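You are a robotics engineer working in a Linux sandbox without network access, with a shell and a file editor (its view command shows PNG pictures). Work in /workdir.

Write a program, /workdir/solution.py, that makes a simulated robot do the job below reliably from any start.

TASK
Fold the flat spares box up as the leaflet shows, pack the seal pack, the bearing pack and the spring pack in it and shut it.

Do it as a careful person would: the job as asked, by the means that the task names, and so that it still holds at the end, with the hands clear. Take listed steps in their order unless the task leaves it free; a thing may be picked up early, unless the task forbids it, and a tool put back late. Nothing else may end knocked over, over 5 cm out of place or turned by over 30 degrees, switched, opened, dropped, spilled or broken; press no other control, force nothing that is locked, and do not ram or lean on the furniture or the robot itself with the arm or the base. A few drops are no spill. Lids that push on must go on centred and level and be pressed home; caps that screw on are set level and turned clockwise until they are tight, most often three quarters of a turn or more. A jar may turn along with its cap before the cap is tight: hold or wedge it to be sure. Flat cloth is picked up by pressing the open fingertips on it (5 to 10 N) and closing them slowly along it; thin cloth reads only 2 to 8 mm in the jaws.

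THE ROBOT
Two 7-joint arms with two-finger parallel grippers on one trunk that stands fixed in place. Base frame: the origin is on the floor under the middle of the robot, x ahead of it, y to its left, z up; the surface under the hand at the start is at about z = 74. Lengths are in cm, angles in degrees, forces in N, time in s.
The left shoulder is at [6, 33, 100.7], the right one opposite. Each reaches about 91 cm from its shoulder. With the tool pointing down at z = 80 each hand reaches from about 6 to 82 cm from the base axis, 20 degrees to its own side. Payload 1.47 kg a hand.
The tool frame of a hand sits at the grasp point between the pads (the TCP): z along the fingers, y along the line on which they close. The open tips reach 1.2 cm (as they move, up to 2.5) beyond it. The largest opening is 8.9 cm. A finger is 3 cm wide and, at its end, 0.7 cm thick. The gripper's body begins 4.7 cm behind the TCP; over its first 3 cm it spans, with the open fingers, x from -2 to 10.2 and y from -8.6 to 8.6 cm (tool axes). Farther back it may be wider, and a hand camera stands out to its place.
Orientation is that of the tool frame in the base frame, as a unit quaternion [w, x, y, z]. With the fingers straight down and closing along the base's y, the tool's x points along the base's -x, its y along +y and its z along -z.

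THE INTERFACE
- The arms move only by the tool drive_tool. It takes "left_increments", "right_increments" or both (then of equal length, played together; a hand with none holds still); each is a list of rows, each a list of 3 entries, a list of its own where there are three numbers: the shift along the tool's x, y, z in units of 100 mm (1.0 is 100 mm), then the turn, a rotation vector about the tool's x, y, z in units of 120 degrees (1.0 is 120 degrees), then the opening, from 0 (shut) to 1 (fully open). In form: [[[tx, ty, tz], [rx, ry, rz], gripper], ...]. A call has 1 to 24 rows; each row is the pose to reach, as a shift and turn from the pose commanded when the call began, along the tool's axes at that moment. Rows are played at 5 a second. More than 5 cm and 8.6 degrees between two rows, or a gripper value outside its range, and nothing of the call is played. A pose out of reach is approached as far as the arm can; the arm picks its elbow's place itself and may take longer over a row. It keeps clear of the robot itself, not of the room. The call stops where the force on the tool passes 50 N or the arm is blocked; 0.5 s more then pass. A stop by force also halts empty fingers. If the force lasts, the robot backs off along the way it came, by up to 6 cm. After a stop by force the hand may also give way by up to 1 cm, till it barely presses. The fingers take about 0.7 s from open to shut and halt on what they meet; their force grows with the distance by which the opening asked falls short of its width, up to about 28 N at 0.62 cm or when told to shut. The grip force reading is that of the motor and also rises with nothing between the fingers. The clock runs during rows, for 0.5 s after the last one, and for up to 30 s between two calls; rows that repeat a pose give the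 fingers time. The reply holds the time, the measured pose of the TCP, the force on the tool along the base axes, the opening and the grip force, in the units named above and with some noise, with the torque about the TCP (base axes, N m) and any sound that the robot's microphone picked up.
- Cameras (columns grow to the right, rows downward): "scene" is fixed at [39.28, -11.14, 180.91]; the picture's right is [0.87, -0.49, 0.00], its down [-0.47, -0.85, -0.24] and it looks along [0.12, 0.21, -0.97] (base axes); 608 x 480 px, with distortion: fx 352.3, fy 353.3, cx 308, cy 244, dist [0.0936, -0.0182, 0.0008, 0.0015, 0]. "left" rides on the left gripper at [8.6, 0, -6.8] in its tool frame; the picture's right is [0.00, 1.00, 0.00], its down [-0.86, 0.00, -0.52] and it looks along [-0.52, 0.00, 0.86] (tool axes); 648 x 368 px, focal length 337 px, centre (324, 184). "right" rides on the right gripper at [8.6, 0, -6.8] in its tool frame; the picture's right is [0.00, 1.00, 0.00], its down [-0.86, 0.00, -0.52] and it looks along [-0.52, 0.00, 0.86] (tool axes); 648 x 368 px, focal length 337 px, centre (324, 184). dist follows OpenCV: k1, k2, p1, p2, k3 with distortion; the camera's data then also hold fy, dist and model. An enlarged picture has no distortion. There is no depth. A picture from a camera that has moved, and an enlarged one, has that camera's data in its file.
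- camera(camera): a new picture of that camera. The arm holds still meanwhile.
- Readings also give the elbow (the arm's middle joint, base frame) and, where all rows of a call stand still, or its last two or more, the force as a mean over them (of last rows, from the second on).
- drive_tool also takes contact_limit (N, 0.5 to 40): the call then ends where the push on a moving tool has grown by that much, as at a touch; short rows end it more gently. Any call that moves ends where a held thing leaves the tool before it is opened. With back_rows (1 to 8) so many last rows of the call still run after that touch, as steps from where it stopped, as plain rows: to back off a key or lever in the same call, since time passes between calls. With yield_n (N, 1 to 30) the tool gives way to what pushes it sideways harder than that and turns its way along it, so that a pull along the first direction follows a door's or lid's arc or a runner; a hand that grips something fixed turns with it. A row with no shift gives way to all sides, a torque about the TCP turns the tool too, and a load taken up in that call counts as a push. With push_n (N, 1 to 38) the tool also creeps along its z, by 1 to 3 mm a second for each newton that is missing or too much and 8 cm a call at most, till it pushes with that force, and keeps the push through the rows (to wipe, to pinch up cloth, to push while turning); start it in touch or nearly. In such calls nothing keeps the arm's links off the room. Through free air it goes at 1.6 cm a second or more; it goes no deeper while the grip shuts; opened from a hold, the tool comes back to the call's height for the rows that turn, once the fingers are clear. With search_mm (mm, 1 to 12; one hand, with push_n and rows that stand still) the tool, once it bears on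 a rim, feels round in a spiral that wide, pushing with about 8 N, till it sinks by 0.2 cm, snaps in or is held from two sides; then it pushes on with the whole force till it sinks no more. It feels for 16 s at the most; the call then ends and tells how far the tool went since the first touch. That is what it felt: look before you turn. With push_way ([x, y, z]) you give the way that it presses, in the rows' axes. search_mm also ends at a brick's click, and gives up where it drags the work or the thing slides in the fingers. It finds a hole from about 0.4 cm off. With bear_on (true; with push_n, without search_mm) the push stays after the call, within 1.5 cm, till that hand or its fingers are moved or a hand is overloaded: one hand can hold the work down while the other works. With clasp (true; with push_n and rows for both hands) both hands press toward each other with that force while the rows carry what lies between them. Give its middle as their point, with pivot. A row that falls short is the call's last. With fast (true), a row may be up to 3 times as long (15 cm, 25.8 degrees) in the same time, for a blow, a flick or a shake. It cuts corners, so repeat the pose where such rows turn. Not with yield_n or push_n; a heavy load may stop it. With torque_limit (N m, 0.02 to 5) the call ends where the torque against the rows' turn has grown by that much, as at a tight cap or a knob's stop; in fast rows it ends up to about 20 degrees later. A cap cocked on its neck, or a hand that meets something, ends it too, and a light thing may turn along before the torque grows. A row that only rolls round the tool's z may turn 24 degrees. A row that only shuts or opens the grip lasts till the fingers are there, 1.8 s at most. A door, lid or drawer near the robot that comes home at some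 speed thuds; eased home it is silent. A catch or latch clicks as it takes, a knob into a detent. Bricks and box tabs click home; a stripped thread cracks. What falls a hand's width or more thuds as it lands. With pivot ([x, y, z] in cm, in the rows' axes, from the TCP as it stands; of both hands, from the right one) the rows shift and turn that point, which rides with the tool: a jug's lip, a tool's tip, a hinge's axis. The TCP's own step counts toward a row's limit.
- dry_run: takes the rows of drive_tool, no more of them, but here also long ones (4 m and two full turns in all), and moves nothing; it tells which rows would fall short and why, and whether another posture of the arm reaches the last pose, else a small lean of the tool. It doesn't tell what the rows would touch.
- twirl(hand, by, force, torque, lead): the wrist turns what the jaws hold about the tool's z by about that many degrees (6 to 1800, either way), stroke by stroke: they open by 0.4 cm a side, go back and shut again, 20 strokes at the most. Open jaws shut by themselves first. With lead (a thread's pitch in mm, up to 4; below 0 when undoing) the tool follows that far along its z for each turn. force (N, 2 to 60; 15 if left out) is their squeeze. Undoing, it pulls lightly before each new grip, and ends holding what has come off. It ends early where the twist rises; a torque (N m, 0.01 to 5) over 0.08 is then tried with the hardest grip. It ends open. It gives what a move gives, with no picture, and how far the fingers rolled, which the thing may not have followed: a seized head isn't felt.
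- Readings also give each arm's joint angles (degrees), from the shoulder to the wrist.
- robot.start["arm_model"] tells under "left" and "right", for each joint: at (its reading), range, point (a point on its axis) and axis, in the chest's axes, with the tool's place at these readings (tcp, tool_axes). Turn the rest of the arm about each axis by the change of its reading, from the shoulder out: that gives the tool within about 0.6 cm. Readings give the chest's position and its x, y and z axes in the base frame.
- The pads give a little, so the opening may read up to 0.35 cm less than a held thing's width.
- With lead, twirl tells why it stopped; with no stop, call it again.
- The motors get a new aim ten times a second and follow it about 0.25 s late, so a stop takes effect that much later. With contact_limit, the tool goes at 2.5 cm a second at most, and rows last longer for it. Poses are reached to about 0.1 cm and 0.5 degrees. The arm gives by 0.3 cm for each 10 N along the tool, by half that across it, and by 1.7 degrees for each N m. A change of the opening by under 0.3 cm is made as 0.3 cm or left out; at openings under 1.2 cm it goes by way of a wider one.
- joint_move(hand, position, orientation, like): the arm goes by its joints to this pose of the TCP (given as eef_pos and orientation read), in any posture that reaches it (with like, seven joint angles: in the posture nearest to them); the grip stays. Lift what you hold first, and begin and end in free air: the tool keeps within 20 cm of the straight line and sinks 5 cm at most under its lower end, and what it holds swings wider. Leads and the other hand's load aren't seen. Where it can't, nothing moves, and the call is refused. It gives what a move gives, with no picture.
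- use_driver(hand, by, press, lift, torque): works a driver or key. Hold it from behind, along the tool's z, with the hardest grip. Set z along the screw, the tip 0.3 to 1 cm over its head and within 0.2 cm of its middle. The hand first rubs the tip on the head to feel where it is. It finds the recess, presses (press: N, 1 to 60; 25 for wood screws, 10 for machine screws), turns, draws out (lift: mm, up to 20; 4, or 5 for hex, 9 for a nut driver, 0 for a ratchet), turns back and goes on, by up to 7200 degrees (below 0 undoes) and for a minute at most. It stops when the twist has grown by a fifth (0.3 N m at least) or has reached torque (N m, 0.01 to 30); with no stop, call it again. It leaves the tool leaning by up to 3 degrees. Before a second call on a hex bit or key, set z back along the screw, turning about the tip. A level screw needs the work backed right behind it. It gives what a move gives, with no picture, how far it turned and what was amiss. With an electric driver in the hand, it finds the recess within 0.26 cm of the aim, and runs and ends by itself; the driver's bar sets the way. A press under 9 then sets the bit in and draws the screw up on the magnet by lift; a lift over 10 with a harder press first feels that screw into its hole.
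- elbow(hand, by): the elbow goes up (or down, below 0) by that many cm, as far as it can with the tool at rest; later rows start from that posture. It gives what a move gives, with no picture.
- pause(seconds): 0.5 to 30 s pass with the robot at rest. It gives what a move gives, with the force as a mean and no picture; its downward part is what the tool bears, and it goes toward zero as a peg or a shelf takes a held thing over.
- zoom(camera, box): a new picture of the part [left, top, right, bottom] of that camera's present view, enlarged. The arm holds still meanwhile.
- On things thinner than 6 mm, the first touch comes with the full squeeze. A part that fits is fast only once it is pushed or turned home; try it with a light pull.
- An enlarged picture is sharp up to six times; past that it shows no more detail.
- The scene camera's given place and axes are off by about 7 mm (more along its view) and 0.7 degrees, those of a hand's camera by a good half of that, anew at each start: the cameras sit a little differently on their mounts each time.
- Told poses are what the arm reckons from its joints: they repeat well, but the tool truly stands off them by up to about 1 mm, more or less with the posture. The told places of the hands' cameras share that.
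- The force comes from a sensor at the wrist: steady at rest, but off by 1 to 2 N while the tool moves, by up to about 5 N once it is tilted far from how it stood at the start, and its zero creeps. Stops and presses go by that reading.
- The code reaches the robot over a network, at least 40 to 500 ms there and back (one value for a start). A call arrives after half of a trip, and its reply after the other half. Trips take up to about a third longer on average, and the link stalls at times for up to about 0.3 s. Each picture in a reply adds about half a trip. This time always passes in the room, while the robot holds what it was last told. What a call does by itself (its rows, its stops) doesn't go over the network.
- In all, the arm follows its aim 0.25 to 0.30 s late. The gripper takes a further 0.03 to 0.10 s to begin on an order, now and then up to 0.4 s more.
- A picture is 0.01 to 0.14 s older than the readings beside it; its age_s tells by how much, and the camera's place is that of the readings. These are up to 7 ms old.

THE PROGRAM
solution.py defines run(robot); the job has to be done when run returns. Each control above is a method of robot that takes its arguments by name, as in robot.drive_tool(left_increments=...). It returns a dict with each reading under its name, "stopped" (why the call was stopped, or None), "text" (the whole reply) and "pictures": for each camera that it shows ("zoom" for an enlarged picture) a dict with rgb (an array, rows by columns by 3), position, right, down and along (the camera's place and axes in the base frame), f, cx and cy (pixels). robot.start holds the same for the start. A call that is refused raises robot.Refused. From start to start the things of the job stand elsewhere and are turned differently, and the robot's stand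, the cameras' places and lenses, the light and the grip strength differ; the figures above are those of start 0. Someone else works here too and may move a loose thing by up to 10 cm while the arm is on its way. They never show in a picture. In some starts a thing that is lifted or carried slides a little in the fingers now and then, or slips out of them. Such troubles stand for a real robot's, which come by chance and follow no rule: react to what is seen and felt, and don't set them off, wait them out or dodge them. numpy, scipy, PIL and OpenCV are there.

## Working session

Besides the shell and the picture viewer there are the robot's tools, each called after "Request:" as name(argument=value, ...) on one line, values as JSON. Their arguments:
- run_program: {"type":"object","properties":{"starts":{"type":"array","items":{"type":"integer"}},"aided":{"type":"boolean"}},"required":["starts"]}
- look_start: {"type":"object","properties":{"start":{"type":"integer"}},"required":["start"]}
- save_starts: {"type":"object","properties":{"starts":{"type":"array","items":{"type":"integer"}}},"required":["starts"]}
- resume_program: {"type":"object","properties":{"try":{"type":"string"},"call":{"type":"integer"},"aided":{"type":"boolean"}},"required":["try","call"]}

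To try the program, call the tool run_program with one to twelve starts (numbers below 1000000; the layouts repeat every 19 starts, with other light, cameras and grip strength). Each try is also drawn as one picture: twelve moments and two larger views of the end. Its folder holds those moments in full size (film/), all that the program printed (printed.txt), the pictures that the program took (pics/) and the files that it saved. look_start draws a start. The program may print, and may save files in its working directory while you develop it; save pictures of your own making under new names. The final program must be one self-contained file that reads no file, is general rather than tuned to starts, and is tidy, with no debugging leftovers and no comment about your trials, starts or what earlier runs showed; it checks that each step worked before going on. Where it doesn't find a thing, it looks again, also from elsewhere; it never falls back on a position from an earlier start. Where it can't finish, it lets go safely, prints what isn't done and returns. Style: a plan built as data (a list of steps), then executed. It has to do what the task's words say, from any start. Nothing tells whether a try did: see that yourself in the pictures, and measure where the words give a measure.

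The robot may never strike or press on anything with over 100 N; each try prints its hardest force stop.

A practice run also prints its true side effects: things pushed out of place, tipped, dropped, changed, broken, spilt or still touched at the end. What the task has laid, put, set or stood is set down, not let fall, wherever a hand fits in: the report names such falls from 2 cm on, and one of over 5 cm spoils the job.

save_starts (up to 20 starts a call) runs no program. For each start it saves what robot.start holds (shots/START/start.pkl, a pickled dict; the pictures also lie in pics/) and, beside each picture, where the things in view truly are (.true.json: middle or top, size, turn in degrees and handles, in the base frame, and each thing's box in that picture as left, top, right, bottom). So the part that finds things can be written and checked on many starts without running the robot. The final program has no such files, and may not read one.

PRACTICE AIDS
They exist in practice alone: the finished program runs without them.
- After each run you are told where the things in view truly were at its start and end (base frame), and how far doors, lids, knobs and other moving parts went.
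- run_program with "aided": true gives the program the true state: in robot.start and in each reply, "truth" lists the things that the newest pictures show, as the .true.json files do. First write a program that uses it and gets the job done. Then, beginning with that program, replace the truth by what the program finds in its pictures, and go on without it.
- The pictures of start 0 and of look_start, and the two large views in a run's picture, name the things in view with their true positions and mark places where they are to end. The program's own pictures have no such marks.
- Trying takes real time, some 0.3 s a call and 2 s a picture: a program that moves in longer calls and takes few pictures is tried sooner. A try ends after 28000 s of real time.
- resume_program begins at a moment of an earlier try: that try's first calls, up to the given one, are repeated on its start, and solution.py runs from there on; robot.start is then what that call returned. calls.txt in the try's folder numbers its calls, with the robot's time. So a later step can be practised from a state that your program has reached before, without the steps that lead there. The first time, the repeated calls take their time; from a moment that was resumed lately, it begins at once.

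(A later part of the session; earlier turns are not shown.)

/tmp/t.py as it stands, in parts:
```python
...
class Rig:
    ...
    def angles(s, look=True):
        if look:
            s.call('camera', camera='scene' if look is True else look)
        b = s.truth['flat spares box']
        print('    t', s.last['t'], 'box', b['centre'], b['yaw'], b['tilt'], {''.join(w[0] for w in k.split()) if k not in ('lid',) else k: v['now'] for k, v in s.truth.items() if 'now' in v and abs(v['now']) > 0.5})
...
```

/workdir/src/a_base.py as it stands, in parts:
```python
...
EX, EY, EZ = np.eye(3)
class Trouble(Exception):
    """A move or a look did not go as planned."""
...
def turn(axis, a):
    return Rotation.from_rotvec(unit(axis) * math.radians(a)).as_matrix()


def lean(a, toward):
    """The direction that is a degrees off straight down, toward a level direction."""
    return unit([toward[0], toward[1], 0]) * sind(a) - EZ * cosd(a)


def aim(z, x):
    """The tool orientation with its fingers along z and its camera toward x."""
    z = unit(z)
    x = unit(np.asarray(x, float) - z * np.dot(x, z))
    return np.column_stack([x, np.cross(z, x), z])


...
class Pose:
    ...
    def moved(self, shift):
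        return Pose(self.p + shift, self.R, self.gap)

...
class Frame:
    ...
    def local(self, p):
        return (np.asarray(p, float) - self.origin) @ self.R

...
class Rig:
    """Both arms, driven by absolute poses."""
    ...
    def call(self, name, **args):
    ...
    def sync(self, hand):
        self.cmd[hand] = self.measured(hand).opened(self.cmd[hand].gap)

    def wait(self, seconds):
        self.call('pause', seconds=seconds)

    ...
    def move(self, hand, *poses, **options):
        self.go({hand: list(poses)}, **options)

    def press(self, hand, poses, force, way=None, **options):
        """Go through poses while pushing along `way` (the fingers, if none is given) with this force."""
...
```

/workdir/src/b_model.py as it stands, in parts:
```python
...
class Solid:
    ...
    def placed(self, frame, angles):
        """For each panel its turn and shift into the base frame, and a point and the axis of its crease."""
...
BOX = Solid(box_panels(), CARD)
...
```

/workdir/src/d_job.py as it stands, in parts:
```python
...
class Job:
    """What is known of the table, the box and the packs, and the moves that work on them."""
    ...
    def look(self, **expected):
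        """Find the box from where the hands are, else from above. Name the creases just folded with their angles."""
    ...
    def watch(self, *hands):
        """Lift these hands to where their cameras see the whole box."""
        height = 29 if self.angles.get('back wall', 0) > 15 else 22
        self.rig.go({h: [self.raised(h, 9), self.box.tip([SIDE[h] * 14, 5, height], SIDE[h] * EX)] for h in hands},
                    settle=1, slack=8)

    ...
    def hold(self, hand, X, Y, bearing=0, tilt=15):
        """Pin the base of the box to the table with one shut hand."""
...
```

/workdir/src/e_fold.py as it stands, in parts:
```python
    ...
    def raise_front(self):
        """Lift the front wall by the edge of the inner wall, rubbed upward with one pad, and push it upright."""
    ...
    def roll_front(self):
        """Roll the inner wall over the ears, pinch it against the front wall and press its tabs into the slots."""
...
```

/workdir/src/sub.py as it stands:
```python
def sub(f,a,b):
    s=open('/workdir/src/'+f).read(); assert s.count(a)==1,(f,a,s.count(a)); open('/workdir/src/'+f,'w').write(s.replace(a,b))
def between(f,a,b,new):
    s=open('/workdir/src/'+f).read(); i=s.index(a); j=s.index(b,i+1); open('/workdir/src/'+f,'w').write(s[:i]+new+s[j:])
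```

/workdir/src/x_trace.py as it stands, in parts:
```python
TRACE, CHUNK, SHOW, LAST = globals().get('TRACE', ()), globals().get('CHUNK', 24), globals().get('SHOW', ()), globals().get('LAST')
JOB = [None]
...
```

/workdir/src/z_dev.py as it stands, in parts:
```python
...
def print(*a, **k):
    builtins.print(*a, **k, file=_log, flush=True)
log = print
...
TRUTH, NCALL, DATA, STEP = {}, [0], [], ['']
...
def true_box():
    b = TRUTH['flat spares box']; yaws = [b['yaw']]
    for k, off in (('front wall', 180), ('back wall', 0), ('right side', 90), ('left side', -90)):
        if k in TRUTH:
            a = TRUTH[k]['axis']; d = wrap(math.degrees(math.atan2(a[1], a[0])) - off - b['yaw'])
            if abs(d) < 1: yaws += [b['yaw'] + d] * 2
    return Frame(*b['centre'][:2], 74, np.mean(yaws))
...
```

```bash
cd /workdir; for f in $(grep -l "from: d" runs/*/log.txt runs/*/printed.txt 2>/dev/null | tail -2); do echo $f; grep -A26 "dwelt" $f | head -30 | sed -E "s/box \[.*\{/{/; s/'(lid|bw|rbe|lbe|llw|rlw|lf|ls|rs|lfe|rfe)': [-0-9.]+,? ?//g" | cut -c1-100; done; grep -n -A8 "front_up" dev/e1[5-9].py dev/e2[0-2].py | grep -E "T\(" | cut -c1-220 | tail -8
```

```text
runs/020_start16/log.txt
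  dwelt: d 4.19 z 3.75 Fout 0.0 Fz -0.1
    t 213.3 {}
    t 215.9 {}
  pre: d 9.45 z 0.15 Fout 2.6 Fz 4.0
  from: d 9.45 z 0.15 Fout 2.6 Fz 4.0
  to: d 7.29 z 1.44 Fout -0.1 Fz -0.0
    t 221.8 {}
  from: d 7.29 z 1.44 Fout -0.1 Fz -0.0
  to: d 4.38 z 3.76 Fout -0.2 Fz -0.1
    t 223.9 {}
  from: d 4.38 z 3.76 Fout -0.2 Fz -0.1
  to: d 1.87 z 5.05 Fout -0.1 Fz -0.2
    t 225.9 {}
  from: d 1.87 z 5.05 Fout -0.1 Fz -0.2
  to: d -0.17 z 5.80 Fout 2.3 Fz -0.7
    t 227.8 {}
  a: d 5.31 z 5.81 Fout -0.0 Fz 0.1
    t 231.0 {}
  b: d 2.82 z 6.30 Fout -0.1 Fz -0.0
    t 233.1 {}
  c: d 0.14 z 6.34 Fout 4.9 Fz -1.2
    t 235.3 {}
  more: d -0.39 z 6.44 Fout 5.8 Fz 0.1
    t 236.8 {}
    t 239.1 {}
calls 46
runs/021_start16/log.txt
  dwelt: d 9.07 z 3.82 Fout 5.8 Fz 0.4
    t 229.4 {'fw': 13.7, 'wt': 10.2, 'iw': 9.1}
    t 231.2 {'fw': 0.9, 'wt': 1.3, 'iw': 1.3}
  pre: d 10.02 z -0.10 Fout 7.1 Fz 0.7
  from: d 10.02 z -0.10 Fout 7.1 Fz 0.7
  to: d 9.77 z 1.66 Fout 6.3 Fz 0.1
    t 236.9 {'fw': 7.6, 'wt': 5.2, 'iw': 4.5}
  from: d 9.77 z 1.66 Fout 6.3 Fz 0.1
  to: d 9.06 z 3.73 Fout 4.8 Fz 0.1
    t 239.1 {'fw': 15.4, 'wt': 10.4, 'iw': 9.2}
  from: d 9.06 z 3.73 Fout 4.8 Fz 0.1
  to: d 8.39 z 4.97 Fout 4.2 Fz 0.2
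    t 241.0 {'fw': 22.7, 'wt': 11.3, 'iw': 10.1}
  from: d 8.39 z 4.97 Fout 4.2 Fz 0.2
  to: d 7.72 z 5.88 Fout 4.3 Fz 1.1
    t 243.0 {'fw': 29.2, 'wt': 11.2, 'iw': 10.1}
  a: d 4.93 z 5.83 Fout 3.2 Fz 1.7
    t 245.1 {'fw': 48.4, 'wt': 11.7, 'iw': 10.6}
  b: d 2.76 z 6.17 Fout 1.9 Fz 0.9
    t 247.0 {'fw': 63.8, 'wt': 9.7, 'iw': 8.7}
  c: d 0.21 z 6.40 Fout 10.3 Fz 0.7
    t 249.2 {'fw': 88.9, 'wt': 4.5, 'iw': 3.3}
  more: d -0.15 z 6.43 Fout 16.0 Fz -0.6
    t 250.6 {'fw': 92.3, 'wt': 4.5, 'iw': 3.3}
    t 253.0 {'fw': 46.9, 'wt': 1.4, 'iw': 1.4}
calls 107
```

```bash
cd /workdir/src; cat > /tmp/e.py <<'EOF'
from sub import *
between('e_fold.py','    def raise_front(self):','    def roll_front(self):','''    def raise_front(self):
        """Lift the front wall by the edge of the inner wall, rubbed upward with one pad, and push it upright."""
        rig, hand, gap = self.rig, 'right', 4
        self.hold('left', 2.5, 3.8, bearing=30, tilt=18)
        inward = self.box.R[:, 1]

        def tip(out, up, X=-1.0):
            return self.box.tip([X, -6.43 - out, up], -EX, lean(5, EY), gap, at=(0, -gap / 2, 0))

        def pad():
            _, Y, up = self.box.local(rig.tip(hand, (0, -gap / 2, 0)))
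            return -6.43 - Y, up

        def rub(force, *heights):
            start, now = rig.cmd[hand], max(pad()[1], 0)
            poses = [start.moved(inward * (z * z - now * now) / 15 + EZ * (z - now)) for z in heights]
            rig.press(hand, poses, force, way=inward, settle=1)
            return pad()[0] > 9.1 - heights[-1] ** 2 / 15 and rig.force(hand) @ inward < -2

        def catch():
            for force in (8, 10, 12):
                floor = self.land(hand, tip(10.7, 0))
                rig.move(hand, tip(10.5, floor), tip(9.95 - 0.05 * force, floor), step=0.4, settle=2)
                rig.press(hand, [rig.cmd[hand]] * 3, force, way=inward)
                if rub(force, 0.15, 0.3, 0.5, 0.7) and rub(7, 1, 1.3, 1.6, 2, 2.4) and rub(7, 2.8, 3.2, 3.6, 4):
                    return
                rig.move(hand, tip(10.7, pad()[1] + 0.5))
            raise Trouble('the pad did not catch the edge')

        rig.move(hand, tip(6, 12), tip(10.7, 7), slack=2)
        catch()
        rig.wait(15)
        rig.sync(hand)
        rig.move(hand, tip(10, 1.5), tip(10.7, 0.8), step=1)
        catch()
        rub(7, 4.3, 4.6, 4.9, 5.2, 5.5, 5.8)
        rig.move(hand, tip(6.6, 6.8), tip(5.4, 7.6), tip(4.4, 7.6, 1), tip(3.4, 7.1, -1), tip(2.2, 6.5, 1),
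                 tip(0.1, 6.3), tip(-0.5, 6.3), step=0.6, settle=6)
        rig.move(hand, tip(2, 7), tip(7, 7.5), tip(8.5, 11), step=1.5, slack=2)
        self.watch(hand)
        self.loose.update({'wall top': 6.0, 'inner wall': 6.0})
        self.look(front_wall=47)
        return self.angles['front wall'] > 35

''')
EOF
./py /tmp/e.py
cat > x_a.py <<'EOF'
WHO=('right',); TRACE=('roll the inner',); CHUNK=2; SHOW=('fw','wt','iw','lfe','rfe','ls','rs'); LAST='roll the inner'; TRIES=1; CAMS=('scene',); BELOW=9.5
_land=Job.land
def land(self,*a):
    r=_land(self,*a); log('   floor %.2f'%r); return r
Job.land=land
_go0=Rig.go
def go0(self,ways,**k):
    _go0(self,ways,**k)
    if 'front wall up' in STEP[0] and 'right' in ways and JOB[0].holder:
        p=JOB[0].box.local(self.tip('right',(0,-2,0)))
        if p[2]<7: log('     d %.2f z %.2f'%(-6.43-p[1],p[2]),(self.force('right')@JOB[0].box.R).round(0),k.get('push_n',''))
Rig.go=go0
EOF
./mk 061_start4 "front wall up" x_a.py x_trace.py
```

```text
fold the front wall up call 210
```

Request:
resume_program(try="061_start4", call=210, aided=true)

```text
start 4: the program ran to its end; ended at 458 s after 44 calls; force stops 0; side effects: none; picture: runs/063_start4/film.png
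truly, at the start (base frame, cm): flat spares box middle [53.5, -15.4, 74.1], turned -92.0 degrees; seal pack middle [47.8, 11.5, 74.9], turned -27.0 degrees; flat spares box inside top [53.7, -15.4, 74.3], turned -92.0 degrees; bearing pack middle [60.9, -40.7, 74.9], turned 86.0 degrees; spring pack middle [77.0, -44.8, 74.9], turned 82.0 degrees; flat spares box left side middle [53.9, -2.8, 74.1], turned to 0.0 degrees (shut 90.0, open 0.0); flat spares box left back ear middle [62.7, -3.1, 74.1], turned to 0.0 degrees (shut 90.0, open 0.0); flat spares box left front ear middle [44.9, -2.6, 74.1], turned to -0.0 degrees (shut 90.0, open 0.0); flat spares box right front ear middle [44.2, -27.7, 74.1], turned to -0.0 degrees (shut 90.0, open 0.0); flat spares box right side middle [53.2, -28.0, 74.1], turned to 0.0 degrees (shut 90.0, open 0.0); flat spares box left lid wing middle [71.3, -4.4, 74.1], turned to 0.0 degrees (shut 90.0, open 0.0); flat spares box right back ear middle [61.9, -28.2, 74.1], turned to 0.0 degrees (shut 90.0, open 0.0); flat spares box back wall middle [62.4, -15.7, 74.1], turned to -0.0 degrees (shut 90.0, open 0.0); flat spares box front wall middle [44.7, -15.1, 74.1], turned to -0.0 degrees (shut 90.0, open 0.0); flat spares box wall top middle [42.0, -15.1, 74.1], turned to -0.0 degrees (shut 90.0, open 0.0); flat spares box inner wall middle [39.3, -15.0, 74.1], turned to -0.0 degrees (shut 90.0, open 0.0)
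truly, at the end (base frame, cm): flat spares box middle [53.1, -9.2, 74.2], turned 89.0 degrees; flat spares box inside top [52.9, -9.2, 74.3], turned 89.0 degrees; bearing pack middle [60.9, -40.7, 74.9], turned 86.0 degrees; spring pack middle [70.9, -44.7, 74.9], turned 81.0 degrees; flat spares box right back ear middle [47.4, -1.5, 76.7], turned to 94.8 degrees (shut 90.0, open 0.0); flat spares box right side middle [53.3, 1.1, 76.6], turned to 86.4 degrees (shut 90.0, open 0.0); flat spares box left side middle [52.9, -19.4, 76.6], turned to 87.6 degrees (shut 90.0, open 0.0); flat spares box left back ear middle [47.0, -16.6, 76.7], turned to 94.1 degrees (shut 90.0, open 0.0); flat spares box right front ear middle [59.7, -1.9, 76.7], turned to 82.2 degrees (shut 90.0, open 0.0); flat spares box left front ear middle [59.4, -16.7, 76.7], turned to 82.0 degrees (shut 90.0, open 0.0); flat spares box right lid wing middle [35.9, 2.6, 74.1], turned to 0.0 degrees (shut 90.0, open 0.0); flat spares box left lid wing middle [35.4, -20.3, 74.1], turned to 0.0 degrees (shut 90.0, open 0.0); flat spares box back wall middle [44.2, -9.0, 74.2], turned to 0.1 degrees (shut 90.0, open 0.0); flat spares box lid middle [35.9, -8.9, 74.1], turned to -0.4 degrees (shut 90.0, open 0.0); flat spares box front wall middle [61.9, -9.4, 74.2], turned to 0.1 degrees (shut 90.0, open 0.0); flat spares box wall top middle [64.6, -9.4, 74.2], turned to -0.1 degrees (shut 90.0, open 0.0)
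truly, parts that move: flat spares box left side turns from 90 (shut) to 0 (open) degrees: 0 at the start, 0 to 87.7 on the way, 87.6 at the end; flat spares box left back ear turns from 90 (shut) to 0 (open) degrees: 0 at the start, 0 to 94.2 on the way, 94.1 at the end; flat spares box left front ear turns from 90 (shut) to 0 (open) degrees: -0 at the start, -0 to 82 on the way, 82 at the end; flat spares box right front ear turns from 90 (shut) to 0 (open) degrees: -0 at the start, -0 to 82.2 on the way, 82.2 at the end; flat spares box right side turns from 90 (shut) to 0 (open) degrees: 0 at the start, 0 to 86.5 on the way, 86.4 at the end; flat spares box left lid wing turns from 90 (shut) to 0 (open) degrees: 0 at the start, 0 to 0 on the way, 0 at the end; flat spares box right back ear turns from 90 (shut) to 0 (open) degrees: 0 at the start, 0 to 94.9 on the way, 94.8 at the end; flat spares box back wall turns from 90 (shut) to 0 (open) degrees: -0 at the start, -0 to 0.1 on the way, 0.1 at the end
```

```bash
cd /workdir/src; ./lg | cut -c1-140
```

```text
== runs/063_start4
[210] t=393 fold the front wall up
  [217] look 0.92/175 at 53.3 -9.3 90 err -0.00 -0.04 0.1 | ls 86(+0) lfe 82(+2) lbe 95(+0) rs 88(+0) rfe 82(+3) rbe 94(+1)
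     d 10.74 z 6.99 [ 0. -0. -0.] 
     d 10.64 z 0.73 [ 0. -0.  0.] 
     d 10.64 z 0.13 [-0.  0.  0.] 
     d 10.89 z -0.11 [-1.  0.  4.] 6.0
   floor -0.12
     d 10.03 z -0.04 [ 1. -8.  4.] 
     d 10.03 z -0.04 [ 1. -8.  4.] 8.137292123211584
     d 9.97 z 0.34 [ 1. -8.  0.] 8.137292123211584
     d 9.67 z 2.30 [-0. -6. -0.] 7.137292123211584
     d 8.84 z 3.88 [-0.  0. -0.] 7.137292123211584
     d 10.65 z 4.40 [-0. -0.  0.] 
     d 10.64 z 0.77 [-0.  0. -0.] 
     d 10.62 z 0.21 [ 0. -0.  0.] 
     d 10.75 z -0.08 [1. 0. 4.] 5.8
   floor -0.07
     d 9.98 z -0.01 [  2. -11.   2.] 
     d 9.99 z 0.00 [  1. -10.   2.] 10.04810558355175
     d 9.91 z 0.42 [ 0. -9.  1.] 10.04810558355175
     d 9.64 z 2.26 [-1. -5.  0.] 7.04810558355175
     d 8.79 z 3.87 [ 0. -0.  0.] 7.04810558355175
     d 10.61 z 4.33 [ 0.  0. -0.] 
     d 10.72 z 0.81 [ 0. -0. -0.] 
     d 10.69 z 0.24 [0. 0. 1.] 
     d 10.79 z -0.06 [0. 0. 4.] 5.59
   floor -0.07
     d 9.92 z -0.01 [  2. -11.   3.] 
     d 9.90 z -0.01 [  2. -11.   3.] 12.23769553861025
     d 9.81 z 0.54 [  0. -11.   1.] 12.23769553861025
     d 9.60 z 2.21 [-1. -6.  1.] 7.23769553861025
     d 8.76 z 3.89 [-0.  0. -0.] 7.23769553861025
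     d 10.63 z 4.32 [-0.  1. -0.] 
fold the front wall up: the pad did not catch the edge
   [248] STOP right hand out of reach, approached as far as the arm can: row 2 (row 2: joint 1 at its end (1 is at the shoulder); short by 2
  [254] look 0.89/317 at 53.1 -9.2 89 err 0.03 0.02 -0.1 | lfe 82(+4)
Not done: fold the front wall up; roll the inner wall over and lock its tabs; fold the back wall and the lid up; fold the wings up; fold the
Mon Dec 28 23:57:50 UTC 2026
```

```bash
cd /workdir/src; cat > /tmp/e.py <<'EOF'
from sub import *
between('e_fold.py','''        def rub(force, *heights):''','''        rig.move(hand, tip(2, 7), tip(7, 7.5)''','''        def edge(up):
            return np.interp(up, range(9), [9.95, 9.88, 9.68, 9.35, 8.88, 8.28, 7.52, 6.55, 5.3])

        def rub(*heights):
            start, now = rig.cmd[hand], pad()[1]
            poses = [start.moved(inward * (edge(now) - edge(z)) + EZ * (z - now)) for z in heights]
            rig.press(hand, poses, 7, way=inward, settle=2)
            return rig.force(hand) @ inward < -1.5

        def catch():
            floor = self.land(hand, tip(10.7, 0))
            rig.move(hand, tip(10.5, floor), tip(9.5, floor), step=0.4, settle=2)
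            return rub(0.1, 0.2, 0.4, 0.6, 0.9, 1.2) and rub(1.5, 1.8, 2.1, 2.4, 2.7)

        def lower():
            rig.sync(hand)
            rig.move(hand, tip(10.7, pad()[1]), tip(10.7, 0.8), step=1.5, slack=2)

        rig.move(hand, tip(6, 12), tip(10.7, 7), slack=2)
        for _ in range(3):
            if catch():
                rig.wait(30)
            lower()
            if catch() and rub(3, 3.3, 3.6, 4, 4.3, 4.6) and rub(4.9, 5.2, 5.5, 5.8, 6.1, 6.4):
                break
            lower()
        else:
            raise Trouble('the pad did not keep the edge')
        rub(6.7, 7, 7.3, 7.6, 7.8)
        rig.move(hand, tip(4, 7.8), tip(2.8, 7.3), tip(1.5, 6.6), tip(0.1, 6.3), tip(-0.5, 6.3), step=0.6, settle=6)
''')
EOF
./py /tmp/e.py; sed -i 's/p\[2\]<7:/p[2]<8.5:/' x_a.py
./mk 061_start4 "front wall up" x_a.py x_trace.py
```

```text
fold the front wall up call 210
```

Request:
resume_program(try="061_start4", call=210, aided=true)

```text
start 4: the program ran to its end; ended at 586 s after 65 calls; force stops 0; side effects: none; picture: runs/064_start4/film.png
truly, at the start (base frame, cm): flat spares box middle [53.5, -15.4, 74.1], turned -92.0 degrees; seal pack middle [47.8, 11.5, 74.9], turned -27.0 degrees; flat spares box inside top [53.7, -15.4, 74.3], turned -92.0 degrees; bearing pack middle [60.9, -40.7, 74.9], turned 86.0 degrees; spring pack middle [77.0, -44.8, 74.9], turned 82.0 degrees; flat spares box left side middle [53.9, -2.8, 74.1], turned to 0.0 degrees (shut 90.0, open 0.0); flat spares box left back ear middle [62.7, -3.1, 74.1], turned to 0.0 degrees (shut 90.0, open 0.0); flat spares box left front ear middle [44.9, -2.6, 74.1], turned to -0.0 degrees (shut 90.0, open 0.0); flat spares box right front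 ear middle [44.2, -27.7, 74.1], turned to -0.0 degrees (shut 90.0, open 0.0); flat spares box right side middle [53.2, -28.0, 74.1], turned to 0.0 degrees (shut 90.0, open 0.0); flat spares box left lid wing middle [71.3, -4.4, 74.1], turned to 0.0 degrees (shut 90.0, open 0.0); flat spares box right back ear middle [61.9, -28.2, 74.1], turned to 0.0 degrees (shut 90.0, open 0.0); flat spares box back wall middle [62.4, -15.7, 74.1], turned to -0.0 degrees (shut 90.0, open 0.0); flat spares box front wall middle [44.7, -15.1, 74.1], turned to -0.0 degrees (shut 90.0, open 0.0); flat spares box wall top middle [42.0, -15.1, 74.1], turned to -0.0 degrees (shut 90.0, open 0.0); flat spares box inner wall middle [39.3, -15.0, 74.1], turned to -0.0 degrees (shut 90.0, open 0.0)
truly, at the end (base frame, cm): flat spares box middle [53.0, -9.2, 74.2], turned 89.0 degrees; flat spares box inside top [52.8, -9.2, 74.3], turned 89.0 degrees; bearing pack middle [60.9, -40.7, 74.9], turned 86.0 degrees; spring pack middle [70.9, -44.7, 74.9], turned 81.0 degrees; flat spares box left side middle [52.8, -19.4, 76.6], turned to 87.6 degrees (shut 90.0, open 0.0); flat spares box right back ear middle [47.3, -1.4, 76.7], turned to 94.8 degrees (shut 90.0, open 0.0); flat spares box left back ear middle [47.0, -16.6, 76.7], turned to 94.1 degrees (shut 90.0, open 0.0); flat spares box right side middle [53.2, 1.1, 76.6], turned to 86.4 degrees (shut 90.0, open 0.0); flat spares box left front ear middle [59.3, -16.7, 76.7], turned to 81.9 degrees (shut 90.0, open 0.0); flat spares box right front ear middle [59.6, -1.9, 76.7], turned to 82.1 degrees (shut 90.0, open 0.0); flat spares box right lid wing middle [35.9, 2.7, 74.1], turned to 0.0 degrees (shut 90.0, open 0.0); flat spares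 box left lid wing middle [35.3, -20.2, 74.1], turned to 0.0 degrees (shut 90.0, open 0.0); flat spares box back wall middle [44.2, -9.0, 74.2], turned to 0.1 degrees (shut 90.0, open 0.0); flat spares box lid middle [35.9, -8.8, 74.1], turned to -0.4 degrees (shut 90.0, open 0.0); flat spares box front wall middle [61.8, -9.4, 74.2], turned to 0.5 degrees (shut 90.0, open 0.0); flat spares box wall top middle [64.6, -9.4, 74.2], turned to -0.2 degrees (shut 90.0, open 0.0)
truly, parts that move: flat spares box left side turns from 90 (shut) to 0 (open) degrees: 0 at the start, 0 to 87.7 on the way, 87.6 at the end; flat spares box left back ear turns from 90 (shut) to 0 (open) degrees: 0 at the start, 0 to 94.2 on the way, 94.1 at the end; flat spares box left front ear turns from 90 (shut) to 0 (open) degrees: -0 at the start, -0 to 82 on the way, 81.9 at the end; flat spares box right front ear turns from 90 (shut) to 0 (open) degrees: -0 at the start, -0 to 82.2 on the way, 82.1 at the end; flat spares box right side turns from 90 (shut) to 0 (open) degrees: 0 at the start, 0 to 86.5 on the way, 86.4 at the end; flat spares box left lid wing turns from 90 (shut) to 0 (open) degrees: 0 at the start, 0 to 0 on the way, 0 at the end; flat spares box right back ear turns from 90 (shut) to 0 (open) degrees: 0 at the start, 0 to 94.9 on the way, 94.8 at the end; flat spares box back wall turns from 90 (shut) to 0 (open) degrees: -0 at the start, -0 to 0.1 on the way, 0.1 at the end
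```

```bash
cd /workdir/src; ./lg | cut -c1-140
```

```text
== runs/064_start4
[210] t=393 fold the front wall up
  [217] look 0.92/175 at 53.3 -9.3 90 err 0.02 0.02 0.1 | ls 86(+0) lfe 82(+2) lbe 95(+0) rs 88(+0) rfe 82(+3) rbe 94(+1)
     d 10.77 z 6.98 [ 0.  0. -0.] 
     d 10.66 z 0.75 [ 0. -0.  0.] 
     d 10.69 z 0.13 [-0.  0.  0.] 
     d 10.94 z -0.09 [-0.  0.  4.] 6.03
   floor -0.10
     d 9.99 z -0.03 [  2. -11.   3.] 
     d 9.94 z 0.88 [ 1. -7.  0.] 7.157747368605715
     d 9.58 z 2.64 [ 1. -6.  0.] 7.157747368605715
     d 10.31 z 0.58 [0. 0. 0.] 
     d 10.34 z 0.63 [ 0. -0.  0.] 
     d 10.29 z 0.05 [-0.  0. -0.] 
     d 10.51 z -0.07 [ 0. -0.  4.] 6.17
   floor -0.06
     d 9.98 z -0.02 [  3. -11.   2.] 
     d 9.95 z 0.84 [ 1. -6. -0.] 7.2072963369069685
     d 9.53 z 2.68 [ 1. -6. -0.] 7.2072963369069685
     d 7.92 z 4.43 [-0.  0. -0.] 7.2072963369069685
     d 10.63 z 0.76 [-0.  0.  0.] 
     d 10.63 z 0.79 [-0.  0. -0.] 
     d 10.63 z 0.16 [ 0. -0.  0.] 
     d 10.87 z -0.07 [-0. -0.  4.] 6.13
   floor -0.08
     d 9.96 z -0.03 [  2. -11.   2.] 
     d 9.97 z 0.87 [ 1. -6. -0.] 6.95880211580969
     d 9.57 z 2.61 [ 0. -5.  0.] 6.95880211580969
     d 10.42 z 0.62 [-0. -0.  0.] 
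     d 10.40 z 0.64 [ 0. -0.  0.] 
     d 10.38 z 0.05 [-0. -0. -0.] 
     d 10.54 z -0.09 [-0. -0.  4.] 6.3
   floor -0.08
     d 9.97 z -0.01 [  3. -11.   2.] 
     d 9.92 z 0.90 [ 2. -6. -0.] 6.988501521606802
     d 9.58 z 2.64 [ 1. -5.  0.] 6.988501521606802
     d 7.99 z 4.50 [ 0. -0. -0.] 6.988501521606802
     d 10.65 z 0.78 [ 0. -0.  0.] 
     d 10.66 z 0.80 [ 0. -0.  0.] 
     d 10.71 z 0.22 [-0.  0. -0.] 
     d 10.80 z -0.06 [ 0. -0.  4.] 6.5
   floor -0.07
     d 9.97 z -0.01 [  2. -11.   2.] 
     d 9.94 z 0.84 [ 2. -7. -0.] 7.208270530375286
     d 9.53 z 2.68 [ 1. -5. -0.] 7.208270530375286
     d 10.35 z 0.61 [-0. -0. -0.] 
     d 10.38 z 0.66 [-0.  0. -0.] 
     d 10.35 z 0.06 [ 0. -0.  0.] 
     d 10.57 z -0.06 [-0. -0.  4.] 6.15
   floor -0.05
     d 9.95 z -0.02 [  3. -10.   2.] 
     d 9.92 z 0.89 [ 1. -7.  0.] 7.0692486548871925
     d 9.53 z 2.71 [ 1. -5.  0.] 7.0692486548871925
     d 7.92 z 4.43 [ 0. -0. -0.] 7.0692486548871925
     d 10.75 z 0.72 [ 0. -1. -0.] 
fold the front wall up: the pad did not keep the edge
   [269] STOP right hand out of reach, approached as far as the arm can: row 3 (row 3: joint 1 at its end (1 is at the shoulder); short by 2
  [275] look 0.88/307 at 53.0 -9.1 89 err 0.06 -0.04 -0.2 | lfe 82(+4) rfe 82(+4)
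Not done: fold the front wall up; roll the inner wall over and lock its tabs; fold the back wall and the lid up; fold the wings up; fold the
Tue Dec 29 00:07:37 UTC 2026
```

```bash
cd /workdir/src; cat > /tmp/e.py <<'EOF'
from sub import *
between('e_fold.py','    def raise_front(self):','    def roll_front(self):','''    def raise_front(self):
        """Lift the front wall by the edge of the inner wall, rubbed upward with one pad, and push it upright.

        Once the edge is off the table the pad is canted, which brings its corner well below the edge.
        """
        rig, hand, gap = self.rig, 'right', 4
        self.hold('left', 2.5, 3.8, bearing=30, tilt=18)
        inward, spot = self.box.R[:, 1], (0.8, -gap / 2, 0)

        def tip(out, up, cant=0.0):
            return self.box.tip([-1.3, -6.43 - out, up], -EX, turn(EY, -cant) @ lean(5, EY), gap, at=spot)

        def edge(up):
            return np.interp(up, range(9), [9.95, 9.88, 9.68, 9.35, 8.88, 8.28, 7.52, 6.55, 5.3])

        def rub(*heights):
            _, Y, now = self.box.local(rig.tip(hand, spot))
            poses = [tip(edge(z) - edge(now) - Y - 6.43, z, np.interp(z, [1.2, 2.2], [0, 26])) for z in heights]
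            rig.press(hand, poses, 7, way=inward, settle=2)
            return rig.force(hand) @ inward < -1.5

        rig.move(hand, tip(6, 12), tip(10.7, 7), slack=2)
        floor = self.land(hand, tip(10.7, 0))
        rig.move(hand, tip(10.5, floor), tip(9.5, floor), step=0.4, settle=2)
        for heights in ((0.1, 0.2, 0.4, 0.6, 0.9, 1.2, 1.4, 1.6, 1.8, 2, 2.2), np.linspace(2.5, 5, 8),
                        np.linspace(5.3, 7.8, 9)):
            if not rub(*heights):
                raise Trouble('the pad lost the edge')
        rig.move(hand, tip(4, 7.8, 26), tip(2.8, 7.3, 13), tip(1.5, 6.6), tip(0.1, 6.3), tip(-0.5, 6.3), step=0.6,
                 settle=6)
        rig.move(hand, tip(2, 7), tip(7, 7.5), tip(8.5, 11), step=1.5, slack=2)
        rig.sync(hand)
        self.watch(hand)
        self.loose.update({'wall top': 6.0, 'inner wall': 6.0})
        self.look(front_wall=47)
        return self.angles['front wall'] > 35

''')
EOF
./py /tmp/e.py; sed -i 's/(0,-2,0)/(0.8,-2,0)/' x_a.py
./py - <<'EOF'
exec(open('/workdir/src/a_base.py').read())
print(turn(EY,-26)@lean(5,EY), aim(turn(EY,-26)@lean(5,EY),-EX))
EOF
./mk 061_start4 "front wall up" x_a.py x_trace.py
```

```text
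[ 0.43670301  0.08715574 -0.89537386] [[-0.89960574  0.          0.43670301]
 [ 0.04230873  0.99529586  0.08715574]
 [-0.4346487   0.09688216 -0.89537386]]
fold the front wall up call 210
```

Request:
resume_program(try="061_start4", call=210, aided=true)

```text
start 4: the program ran to its end; ended at 432 s after 23 calls; force stops 0; side effects: none; picture: runs/065_start4/film.png
truly, at the start (base frame, cm): flat spares box middle [53.5, -15.4, 74.1], turned -92.0 degrees; seal pack middle [47.8, 11.5, 74.9], turned -27.0 degrees; flat spares box inside top [53.7, -15.4, 74.3], turned -92.0 degrees; bearing pack middle [60.9, -40.7, 74.9], turned 86.0 degrees; spring pack middle [77.0, -44.8, 74.9], turned 82.0 degrees; flat spares box left side middle [53.9, -2.8, 74.1], turned to 0.0 degrees (shut 90.0, open 0.0); flat spares box left back ear middle [62.7, -3.1, 74.1], turned to 0.0 degrees (shut 90.0, open 0.0); flat spares box left front ear middle [44.9, -2.6, 74.1], turned to -0.0 degrees (shut 90.0, open 0.0); flat spares box right front ear middle [44.2, -27.7, 74.1], turned to -0.0 degrees (shut 90.0, open 0.0); flat spares box right side middle [53.2, -28.0, 74.1], turned to 0.0 degrees (shut 90.0, open 0.0); flat spares box left lid wing middle [71.3, -4.4, 74.1], turned to 0.0 degrees (shut 90.0, open 0.0); flat spares box right back ear middle [61.9, -28.2, 74.1], turned to 0.0 degrees (shut 90.0, open 0.0); flat spares box back wall middle [62.4, -15.7, 74.1], turned to -0.0 degrees (shut 90.0, open 0.0); flat spares box front wall middle [44.7, -15.1, 74.1], turned to -0.0 degrees (shut 90.0, open 0.0); flat spares box wall top middle [42.0, -15.1, 74.1], turned to -0.0 degrees (shut 90.0, open 0.0); flat spares box inner wall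 middle [39.3, -15.0, 74.1], turned to -0.0 degrees (shut 90.0, open 0.0)
truly, at the end (base frame, cm): flat spares box middle [53.2, -9.1, 74.1], turned 90.0 degrees; flat spares box inside top [53.0, -9.1, 74.3], turned 90.0 degrees; bearing pack middle [60.9, -40.7, 74.9], turned 86.0 degrees; spring pack middle [70.9, -44.7, 74.9], turned 81.0 degrees; flat spares box right back ear middle [47.4, -1.5, 76.7], turned to 94.8 degrees (shut 90.0, open 0.0); flat spares box right side middle [53.2, 1.2, 76.6], turned to 86.4 degrees (shut 90.0, open 0.0); flat spares box left side middle [53.1, -19.4, 76.6], turned to 87.6 degrees (shut 90.0, open 0.0); flat spares box left back ear middle [47.2, -16.6, 76.7], turned to 94.1 degrees (shut 90.0, open 0.0); flat spares box right front ear middle [59.7, -1.8, 76.7], turned to 82.2 degrees (shut 90.0, open 0.0); flat spares box left front ear middle [59.6, -16.5, 76.7], turned to 82.0 degrees (shut 90.0, open 0.0); flat spares box left lid wing middle [35.7, -20.5, 74.1], turned to 0.0 degrees (shut 90.0, open 0.0); flat spares box right lid wing middle [35.8, 2.5, 74.1], turned to 0.0 degrees (shut 90.0, open 0.0); flat spares box back wall middle [44.3, -9.1, 74.2], turned to 0.1 degrees (shut 90.0, open 0.0); flat spares box lid middle [36.0, -9.0, 74.1], turned to -0.4 degrees (shut 90.0, open 0.0); flat spares box front wall middle [62.0, -9.2, 74.2], turned to 0.4 degrees (shut 90.0, open 0.0); flat spares box wall top middle [64.7, -9.2, 74.2], turned to -0.4 degrees (shut 90.0, open 0.0)
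truly, parts that move: flat spares box left side turns from 90 (shut) to 0 (open) degrees: 0 at the start, 0 to 87.7 on the way, 87.6 at the end; flat spares box left back ear turns from 90 (shut) to 0 (open) degrees: 0 at the start, 0 to 94.2 on the way, 94.1 at the end; flat spares box left front ear turns from 90 (shut) to 0 (open) degrees: -0 at the start, -0 to 82 on the way, 82 at the end; flat spares box right front ear turns from 90 (shut) to 0 (open) degrees: -0 at the start, -0 to 82.2 on the way, 82.2 at the end; flat spares box right side turns from 90 (shut) to 0 (open) degrees: 0 at the start, 0 to 86.5 on the way, 86.4 at the end; flat spares box left lid wing turns from 90 (shut) to 0 (open) degrees: 0 at the start, 0 to 0 on the way, 0 at the end; flat spares box right back ear turns from 90 (shut) to 0 (open) degrees: 0 at the start, 0 to 94.9 on the way, 94.8 at the end; flat spares box back wall turns from 90 (shut) to 0 (open) degrees: -0 at the start, -0 to 0.1 on the way, 0.1 at the end
```

```bash
cd /workdir/src; ./lg | cut -c1-140
```

```text
== runs/065_start4
[210] t=393 fold the front wall up
  [217] look 0.92/174 at 53.3 -9.3 90 err -0.00 -0.04 0.1 | ls 86(+0) lfe 82(+2) lbe 95(+0) rs 88(+0) rfe 82(+3) rbe 94(+1)
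     d 10.68 z 6.85 [ 0.  0. -0.] 
     d 10.74 z 0.78 [ 0. -0. -0.] 
     d 10.68 z 0.17 [-0.  0.  0.] 
     d 10.95 z -0.05 [-1.  0.  4.] 5.87
   floor -0.06
     d 9.98 z -0.01 [  1. -11.   3.] 
     d 9.83 z 1.98 [ 1. -6.  1.] 7.197021932964329
     d 8.20 z 4.76 [-0.  1.  0.] 7.197021932964329
fold the front wall up: the pad lost the edge
  [233] look 0.89/305 at 53.2 -9.1 90 err -0.01 0.03 0.1 | lfe 82(+4)
Not done: fold the front wall up; roll the inner wall over and lock its tabs; fold the back wall and the lid up; fold the wings up; fold the
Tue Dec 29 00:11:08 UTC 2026
```

```bash
cd /workdir/src; cat > x_a.py <<'EOF'
WHO=('right',); TRACE=('roll the inner',); CHUNK=2; SHOW=('fw','wt','iw','lfe','rfe','ls','rs'); LAST='front wall up'; TRIES=1; CAMS=('scene',); BELOW=9.5
_go0=Rig.go
def rep(self):
    r=self.call('camera',camera='right'); t=true_box()
    a={k:TRUTH[k]['now'] for k in ('front wall','wall top','inner wall') if k in TRUTH}
    R,tt=BOX.placed(t,a)['inner wall'][:2]; e=t.local(R@np.array([0,-16.38,0])+tt)
    p=t.local(self.tip('right',(1.5,-2.03,0))); q=t.local(self.tip('right',(-1.5,-2.03,0)))
    log('  %d low d %.2f z %.2f  high d %.2f z %.2f  edge d %.2f z %.2f'%(NCALL[0],-6.43-p[1],p[2],-6.43-q[1],q[2],-6.43-e[1],e[2]),(self.force('right')@t.R).round(1),list(a.values()))
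def go0(self,ways,**k):
    if 'front wall up' in STEP[0] and 'right' in ways and 'push_n' in k and len(ways['right'])>6:
        w=ways['right']
        for i in range(0,len(w),2):
            _go0(self,{'right':w[i:i+2]},**{**k,'settle':1}); rep(self)
    else: _go0(self,ways,**k)
Rig.go=go0
EOF
./mk 061_start4 "front wall up" x_a.py x_trace.py
```

```text
fold the front wall up call 210
```

Request:
resume_program(try="061_start4", call=210, aided=true)

```text
start 4: the program ran to its end; ended at 438 s after 41 calls; force stops 0; side effects: none; picture: runs/066_start4/film.png
truly, at the start (base frame, cm): flat spares box middle [53.5, -15.4, 74.1], turned -92.0 degrees; seal pack middle [47.8, 11.5, 74.9], turned -27.0 degrees; flat spares box inside top [53.7, -15.4, 74.3], turned -92.0 degrees; bearing pack middle [60.9, -40.7, 74.9], turned 86.0 degrees; spring pack middle [77.0, -44.8, 74.9], turned 82.0 degrees; flat spares box left side middle [53.9, -2.8, 74.1], turned to 0.0 degrees (shut 90.0, open 0.0); flat spares box left back ear middle [62.7, -3.1, 74.1], turned to 0.0 degrees (shut 90.0, open 0.0); flat spares box left front ear middle [44.9, -2.6, 74.1], turned to -0.0 degrees (shut 90.0, open 0.0); flat spares box right front ear middle [44.2, -27.7, 74.1], turned to -0.0 degrees (shut 90.0, open 0.0); flat spares box right side middle [53.2, -28.0, 74.1], turned to 0.0 degrees (shut 90.0, open 0.0); flat spares box left lid wing middle [71.3, -4.4, 74.1], turned to 0.0 degrees (shut 90.0, open 0.0); flat spares box right back ear middle [61.9, -28.2, 74.1], turned to 0.0 degrees (shut 90.0, open 0.0); flat spares box back wall middle [62.4, -15.7, 74.1], turned to -0.0 degrees (shut 90.0, open 0.0); flat spares box front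 wall middle [44.7, -15.1, 74.1], turned to -0.0 degrees (shut 90.0, open 0.0); flat spares box wall top middle [42.0, -15.1, 74.1], turned to -0.0 degrees (shut 90.0, open 0.0); flat spares box inner wall middle [39.3, -15.0, 74.1], turned to -0.0 degrees (shut 90.0, open 0.0)
truly, at the end (base frame, cm): flat spares box middle [53.1, -9.1, 74.2], turned 90.0 degrees; flat spares box inside top [52.9, -9.1, 74.3], turned 90.0 degrees; bearing pack middle [60.9, -40.7, 74.9], turned 86.0 degrees; spring pack middle [70.9, -44.7, 74.9], turned 81.0 degrees; flat spares box right back ear middle [47.3, -1.5, 76.7], turned to 94.8 degrees (shut 90.0, open 0.0); flat spares box right side middle [53.2, 1.2, 76.6], turned to 86.4 degrees (shut 90.0, open 0.0); flat spares box left side middle [53.0, -19.4, 76.6], turned to 87.7 degrees (shut 90.0, open 0.0); flat spares box left back ear middle [47.2, -16.6, 76.7], turned to 94.1 degrees (shut 90.0, open 0.0); flat spares box right front ear middle [59.6, -1.7, 76.7], turned to 82.2 degrees (shut 90.0, open 0.0); flat spares box left front ear middle [59.5, -16.5, 76.7], turned to 82.0 degrees (shut 90.0, open 0.0); flat spares box left lid wing middle [35.6, -20.5, 74.1], turned to 0.0 degrees (shut 90.0, open 0.0); flat spares box right lid wing middle [35.8, 2.5, 74.1], turned to 0.0 degrees (shut 90.0, open 0.0); flat spares box back wall middle [44.3, -9.1, 74.2], turned to 0.1 degrees (shut 90.0, open 0.0); flat spares box lid middle [36.0, -9.0, 74.1], turned to -0.3 degrees (shut 90.0, open 0.0); flat spares box front wall middle [61.9, -9.2, 74.2], turned to 0.5 degrees (shut 90.0, open 0.0); flat spares box wall top middle [64.7, -9.2, 74.2], turned to -0.4 degrees (shut 90.0, open 0.0)
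truly, parts that move: flat spares box left side turns from 90 (shut) to 0 (open) degrees: 0 at the start, 0 to 87.7 on the way, 87.7 at the end; flat spares box left back ear turns from 90 (shut) to 0 (open) degrees: 0 at the start, 0 to 94.2 on the way, 94.1 at the end; flat spares box left front ear turns from 90 (shut) to 0 (open) degrees: -0 at the start, -0 to 82 on the way, 82 at the end; flat spares box right front ear turns from 90 (shut) to 0 (open) degrees: -0 at the start, -0 to 82.2 on the way, 82.2 at the end; flat spares box right side turns from 90 (shut) to 0 (open) degrees: 0 at the start, 0 to 86.5 on the way, 86.4 at the end; flat spares box left lid wing turns from 90 (shut) to 0 (open) degrees: 0 at the start, 0 to 0 on the way, 0 at the end; flat spares box right back ear turns from 90 (shut) to 0 (open) degrees: 0 at the start, 0 to 94.9 on the way, 94.8 at the end; flat spares box back wall turns from 90 (shut) to 0 (open) degrees: -0 at the start, -0 to 0.1 on the way, 0.1 at the end
```

```bash
cd /workdir/src; ./lg | cut -c1-140
```

```text
== runs/066_start4
[210] t=393 fold the front wall up
  [217] look 0.91/174 at 53.3 -9.3 90 err 0.03 0.00 0.1 | ls 86(+0) lfe 82(+2) lbe 95(+0) rs 88(+0) rfe 82(+3) rbe 94(+1)
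  224 low d 9.94 z 0.00  high d 9.94 z 0.00  edge d 9.95 z 0.00 [ 0.6 -7.4  0.4] [0.0, -0.0, 0.0]
  226 low d 9.92 z 0.31  high d 9.92 z 0.31  edge d 9.95 z 0.31 [ 0.7 -6.8 -0.2] [1.3, 0.6, 0.4]
  228 low d 9.89 z 0.92  high d 9.89 z 0.92  edge d 9.92 z 0.90 [ 0.5 -6.6  0.1] [3.2, 2.2, 1.9]
  230 low d 9.84 z 1.21  high d 9.87 z 1.75  edge d 9.89 z 1.19 [ 0.7 -6.3  0.2] [3.9, 3.2, 2.9]
  232 low d 9.74 z 1.55  high d 9.82 z 2.61  edge d 9.84 z 1.52 [-0.  -6.7  0.5] [5.0, 4.1, 3.6]
  234 low d 9.80 z 1.67  high d 9.92 z 2.96  edge d 9.82 z 1.65 [-0.  -6.7  0.8] [5.2, 4.7, 4.2]
  236 low d 9.59 z 2.51  high d 9.71 z 3.82  edge d 9.63 z 2.48 [-0.7 -5.5  0.5] [8.0, 6.9, 6.3]
  238 low d 9.39 z 3.22  high d 9.51 z 4.53  edge d 9.40 z 3.17 [-1.1 -4.9  0.7] [10.8, 8.5, 7.6]
  240 low d 9.04 z 3.96  high d 9.17 z 5.27  edge d 9.10 z 3.87 [-1.2 -4.5  0.3] [13.4, 10.5, 9.4]
  242 low d 8.34 z 4.47  high d 8.47 z 5.79  edge d 9.95 z 0.04 [0.1 0.8 0.4] [0.6, -0.4, -0.4]
fold the front wall up: the pad lost the edge
  [251] look 0.89/307 at 53.1 -9.1 90 err 0.00 -0.04 0.0 | lfe 82(+4)
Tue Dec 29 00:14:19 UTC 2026
```

```bash
cd /workdir/src; cat > /tmp/e.py <<'EOF'
from sub import *
between('e_fold.py','    def raise_front(self):','''        rig.move(hand, tip(2, 7), tip(7, 7.5)''','''    def raise_front(self):
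        """Lift the front wall by the edge of the inner wall, rubbed upward with one pad, and push it upright.

        One corner of the pad starts the edge off the table; then the pad is canted and swivelled, so that its
        other corner takes over from well below the edge.
        """
        rig, hand, gap = self.rig, 'right', 4
        self.hold('left', 2.5, 3.8, bearing=30, tilt=18)
        inward, corner = self.box.R[:, 1], (-1.5, -gap / 2, 0)

        def tip(out, up, cant=0.0, swivel=0.0):
            R = turn(EZ, swivel) @ turn(EX, 5) @ turn(EY, -cant)
            return self.box.tip([1.2, -6.43 - out, up], -R[:, 0], -R[:, 2], gap, at=corner)

        def edge(up):
            return np.interp(up, range(9), [9.95, 9.91, 9.75, 9.45, 9.03, 8.45, 7.72, 6.8, 5.6])

        def rub(*heights):
            _, Y, now = self.box.local(rig.tip(hand, corner))
            poses = [tip(edge(z) - edge(now) - Y - 6.43, z, np.interp(z, [1.2, 2], [0, 17]),
                         np.interp(z, [2, 2.4], [4, -3])) for z in heights]
            rig.press(hand, poses, 7, way=inward, settle=2)
            return rig.force(hand) @ inward < -1.5

        rig.move(hand, tip(6, 12), tip(10.7, 7, 0, 4), slack=2)
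        floor = self.land(hand, tip(10.7, 0, 0, 4))
        rig.move(hand, tip(10.5, floor, 0, 4), tip(9.5, floor, 0, 4), step=0.4, settle=2)
        for heights in ((0.1, 0.2, 0.4, 0.6, *np.linspace(0.8, 2.4, 9)), np.linspace(2.7, 5, 8), np.linspace(5.3, 8, 9)):
            if not rub(*heights):
                raise Trouble('the pad lost the edge')
        rig.move(hand, tip(4.2, 8, 17), tip(2.8, 7.4, 9), tip(1.5, 6.6), tip(0.1, 6.3), tip(-0.5, 6.3), step=0.6,
                 settle=6)
''')
EOF
./py /tmp/e.py; sed -i "s/LAST='front wall up'/LAST='roll the inner'/; s/range(0,len(w),2)/range(0,len(w),3)/; s/w\[i:i+2\]/w[i:i+3]/" x_a.py
./mk 061_start4 "front wall up" x_a.py x_trace.py
```

```text
fold the front wall up call 210
```

Request:
resume_program(try="061_start4", call=210, aided=true)

```text
start 4: the program ran to its end; ended at 489 s after 109 calls; force stops 0; side effects: none; picture: runs/067_start4/film.png
truly, at the start (base frame, cm): flat spares box middle [53.5, -15.4, 74.1], turned -92.0 degrees; seal pack middle [47.8, 11.5, 74.9], turned -27.0 degrees; flat spares box inside top [53.7, -15.4, 74.3], turned -92.0 degrees; bearing pack middle [60.9, -40.7, 74.9], turned 86.0 degrees; spring pack middle [77.0, -44.8, 74.9], turned 82.0 degrees; flat spares box left side middle [53.9, -2.8, 74.1], turned to 0.0 degrees (shut 90.0, open 0.0); flat spares box left back ear middle [62.7, -3.1, 74.1], turned to 0.0 degrees (shut 90.0, open 0.0); flat spares box left front ear middle [44.9, -2.6, 74.1], turned to -0.0 degrees (shut 90.0, open 0.0); flat spares box right front ear middle [44.2, -27.7, 74.1], turned to -0.0 degrees (shut 90.0, open 0.0); flat spares box right side middle [53.2, -28.0, 74.1], turned to 0.0 degrees (shut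 90.0, open 0.0); flat spares box left lid wing middle [71.3, -4.4, 74.1], turned to 0.0 degrees (shut 90.0, open 0.0); flat spares box right back ear middle [61.9, -28.2, 74.1], turned to 0.0 degrees (shut 90.0, open 0.0); flat spares box back wall middle [62.4, -15.7, 74.1], turned to -0.0 degrees (shut 90.0, open 0.0); flat spares box front wall middle [44.7, -15.1, 74.1], turned to -0.0 degrees (shut 90.0, open 0.0); flat spares box wall top middle [42.0, -15.1, 74.1], turned to -0.0 degrees (shut 90.0, open 0.0); flat spares box inner wall middle [39.3, -15.0, 74.1], turned to -0.0 degrees (shut 90.0, open 0.0)
truly, at the end (base frame, cm): flat spares box middle [53.2, -9.3, 74.2], turned 90.0 degrees; flat spares box inside top [53.1, -9.3, 74.3], turned 90.0 degrees; bearing pack middle [60.9, -40.7, 74.9], turned 86.0 degrees; spring pack middle [70.9, -44.7, 74.9], turned 81.0 degrees; flat spares box right side middle [53.2, 0.9, 76.6], turned to 89.3 degrees (shut 90.0, open 0.0); flat spares box right back ear middle [47.4, -1.8, 76.6], turned to 94.8 degrees (shut 90.0, open 0.0); flat spares box left side middle [53.2, -19.5, 76.6], turned to 90.1 degrees (shut 90.0, open 0.0); flat spares box left back ear middle [47.4, -16.8, 76.5], turned to 94.1 degrees (shut 90.0, open 0.0); flat spares box wall top middle [59.3, -9.3, 79.0], turned to 81.2 degrees (shut 90.0, open 0.0); flat spares box right lid wing middle [35.8, 2.2, 74.1], turned to 0.0 degrees (shut 90.0, open 0.0); flat spares box left lid wing middle [35.8, -20.8, 74.1], turned to 0.0 degrees (shut 90.0, open 0.0); flat spares box inner wall middle [59.0, -9.3, 76.7], turned to 97.8 degrees (shut 90.0, open 0.0); flat spares box front wall middle [59.7, -9.3, 76.6], turned to 89.5 degrees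 (shut 90.0, open 0.0); flat spares box back wall middle [44.4, -9.3, 74.2], turned to 0.1 degrees (shut 90.0, open 0.0); flat spares box lid middle [36.1, -9.3, 74.1], turned to -0.4 degrees (shut 90.0, open 0.0); flat spares box lid flap middle [28.3, -9.3, 74.1], turned to 0.0 degrees (shut 90.0, open 0.0)
truly, parts that move: flat spares box left side turns from 90 (shut) to 0 (open) degrees: 0 at the start, 0 to 90.3 on the way, 90.1 at the end; flat spares box left back ear turns from 90 (shut) to 0 (open) degrees: 0 at the start, 0 to 94.2 on the way, 94.1 at the end; flat spares box left front ear turns from 90 (shut) to 0 (open) degrees: -0 at the start, -0 to 106 on the way, 89.6 at the end; flat spares box right front ear turns from 90 (shut) to 0 (open) degrees: -0 at the start, -0 to 105 on the way, 89.6 at the end; flat spares box right side turns from 90 (shut) to 0 (open) degrees: 0 at the start, 0 to 90.2 on the way, 89.3 at the end; flat spares box left lid wing turns from 90 (shut) to 0 (open) degrees: 0 at the start, 0 to 0 on the way, 0 at the end; flat spares box right back ear turns from 90 (shut) to 0 (open) degrees: 0 at the start, 0 to 94.9 on the way, 94.8 at the end; flat spares box back wall turns from 90 (shut) to 0 (open) degrees: -0 at the start, -0 to 0.1 on the way, 0.1 at the end
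```

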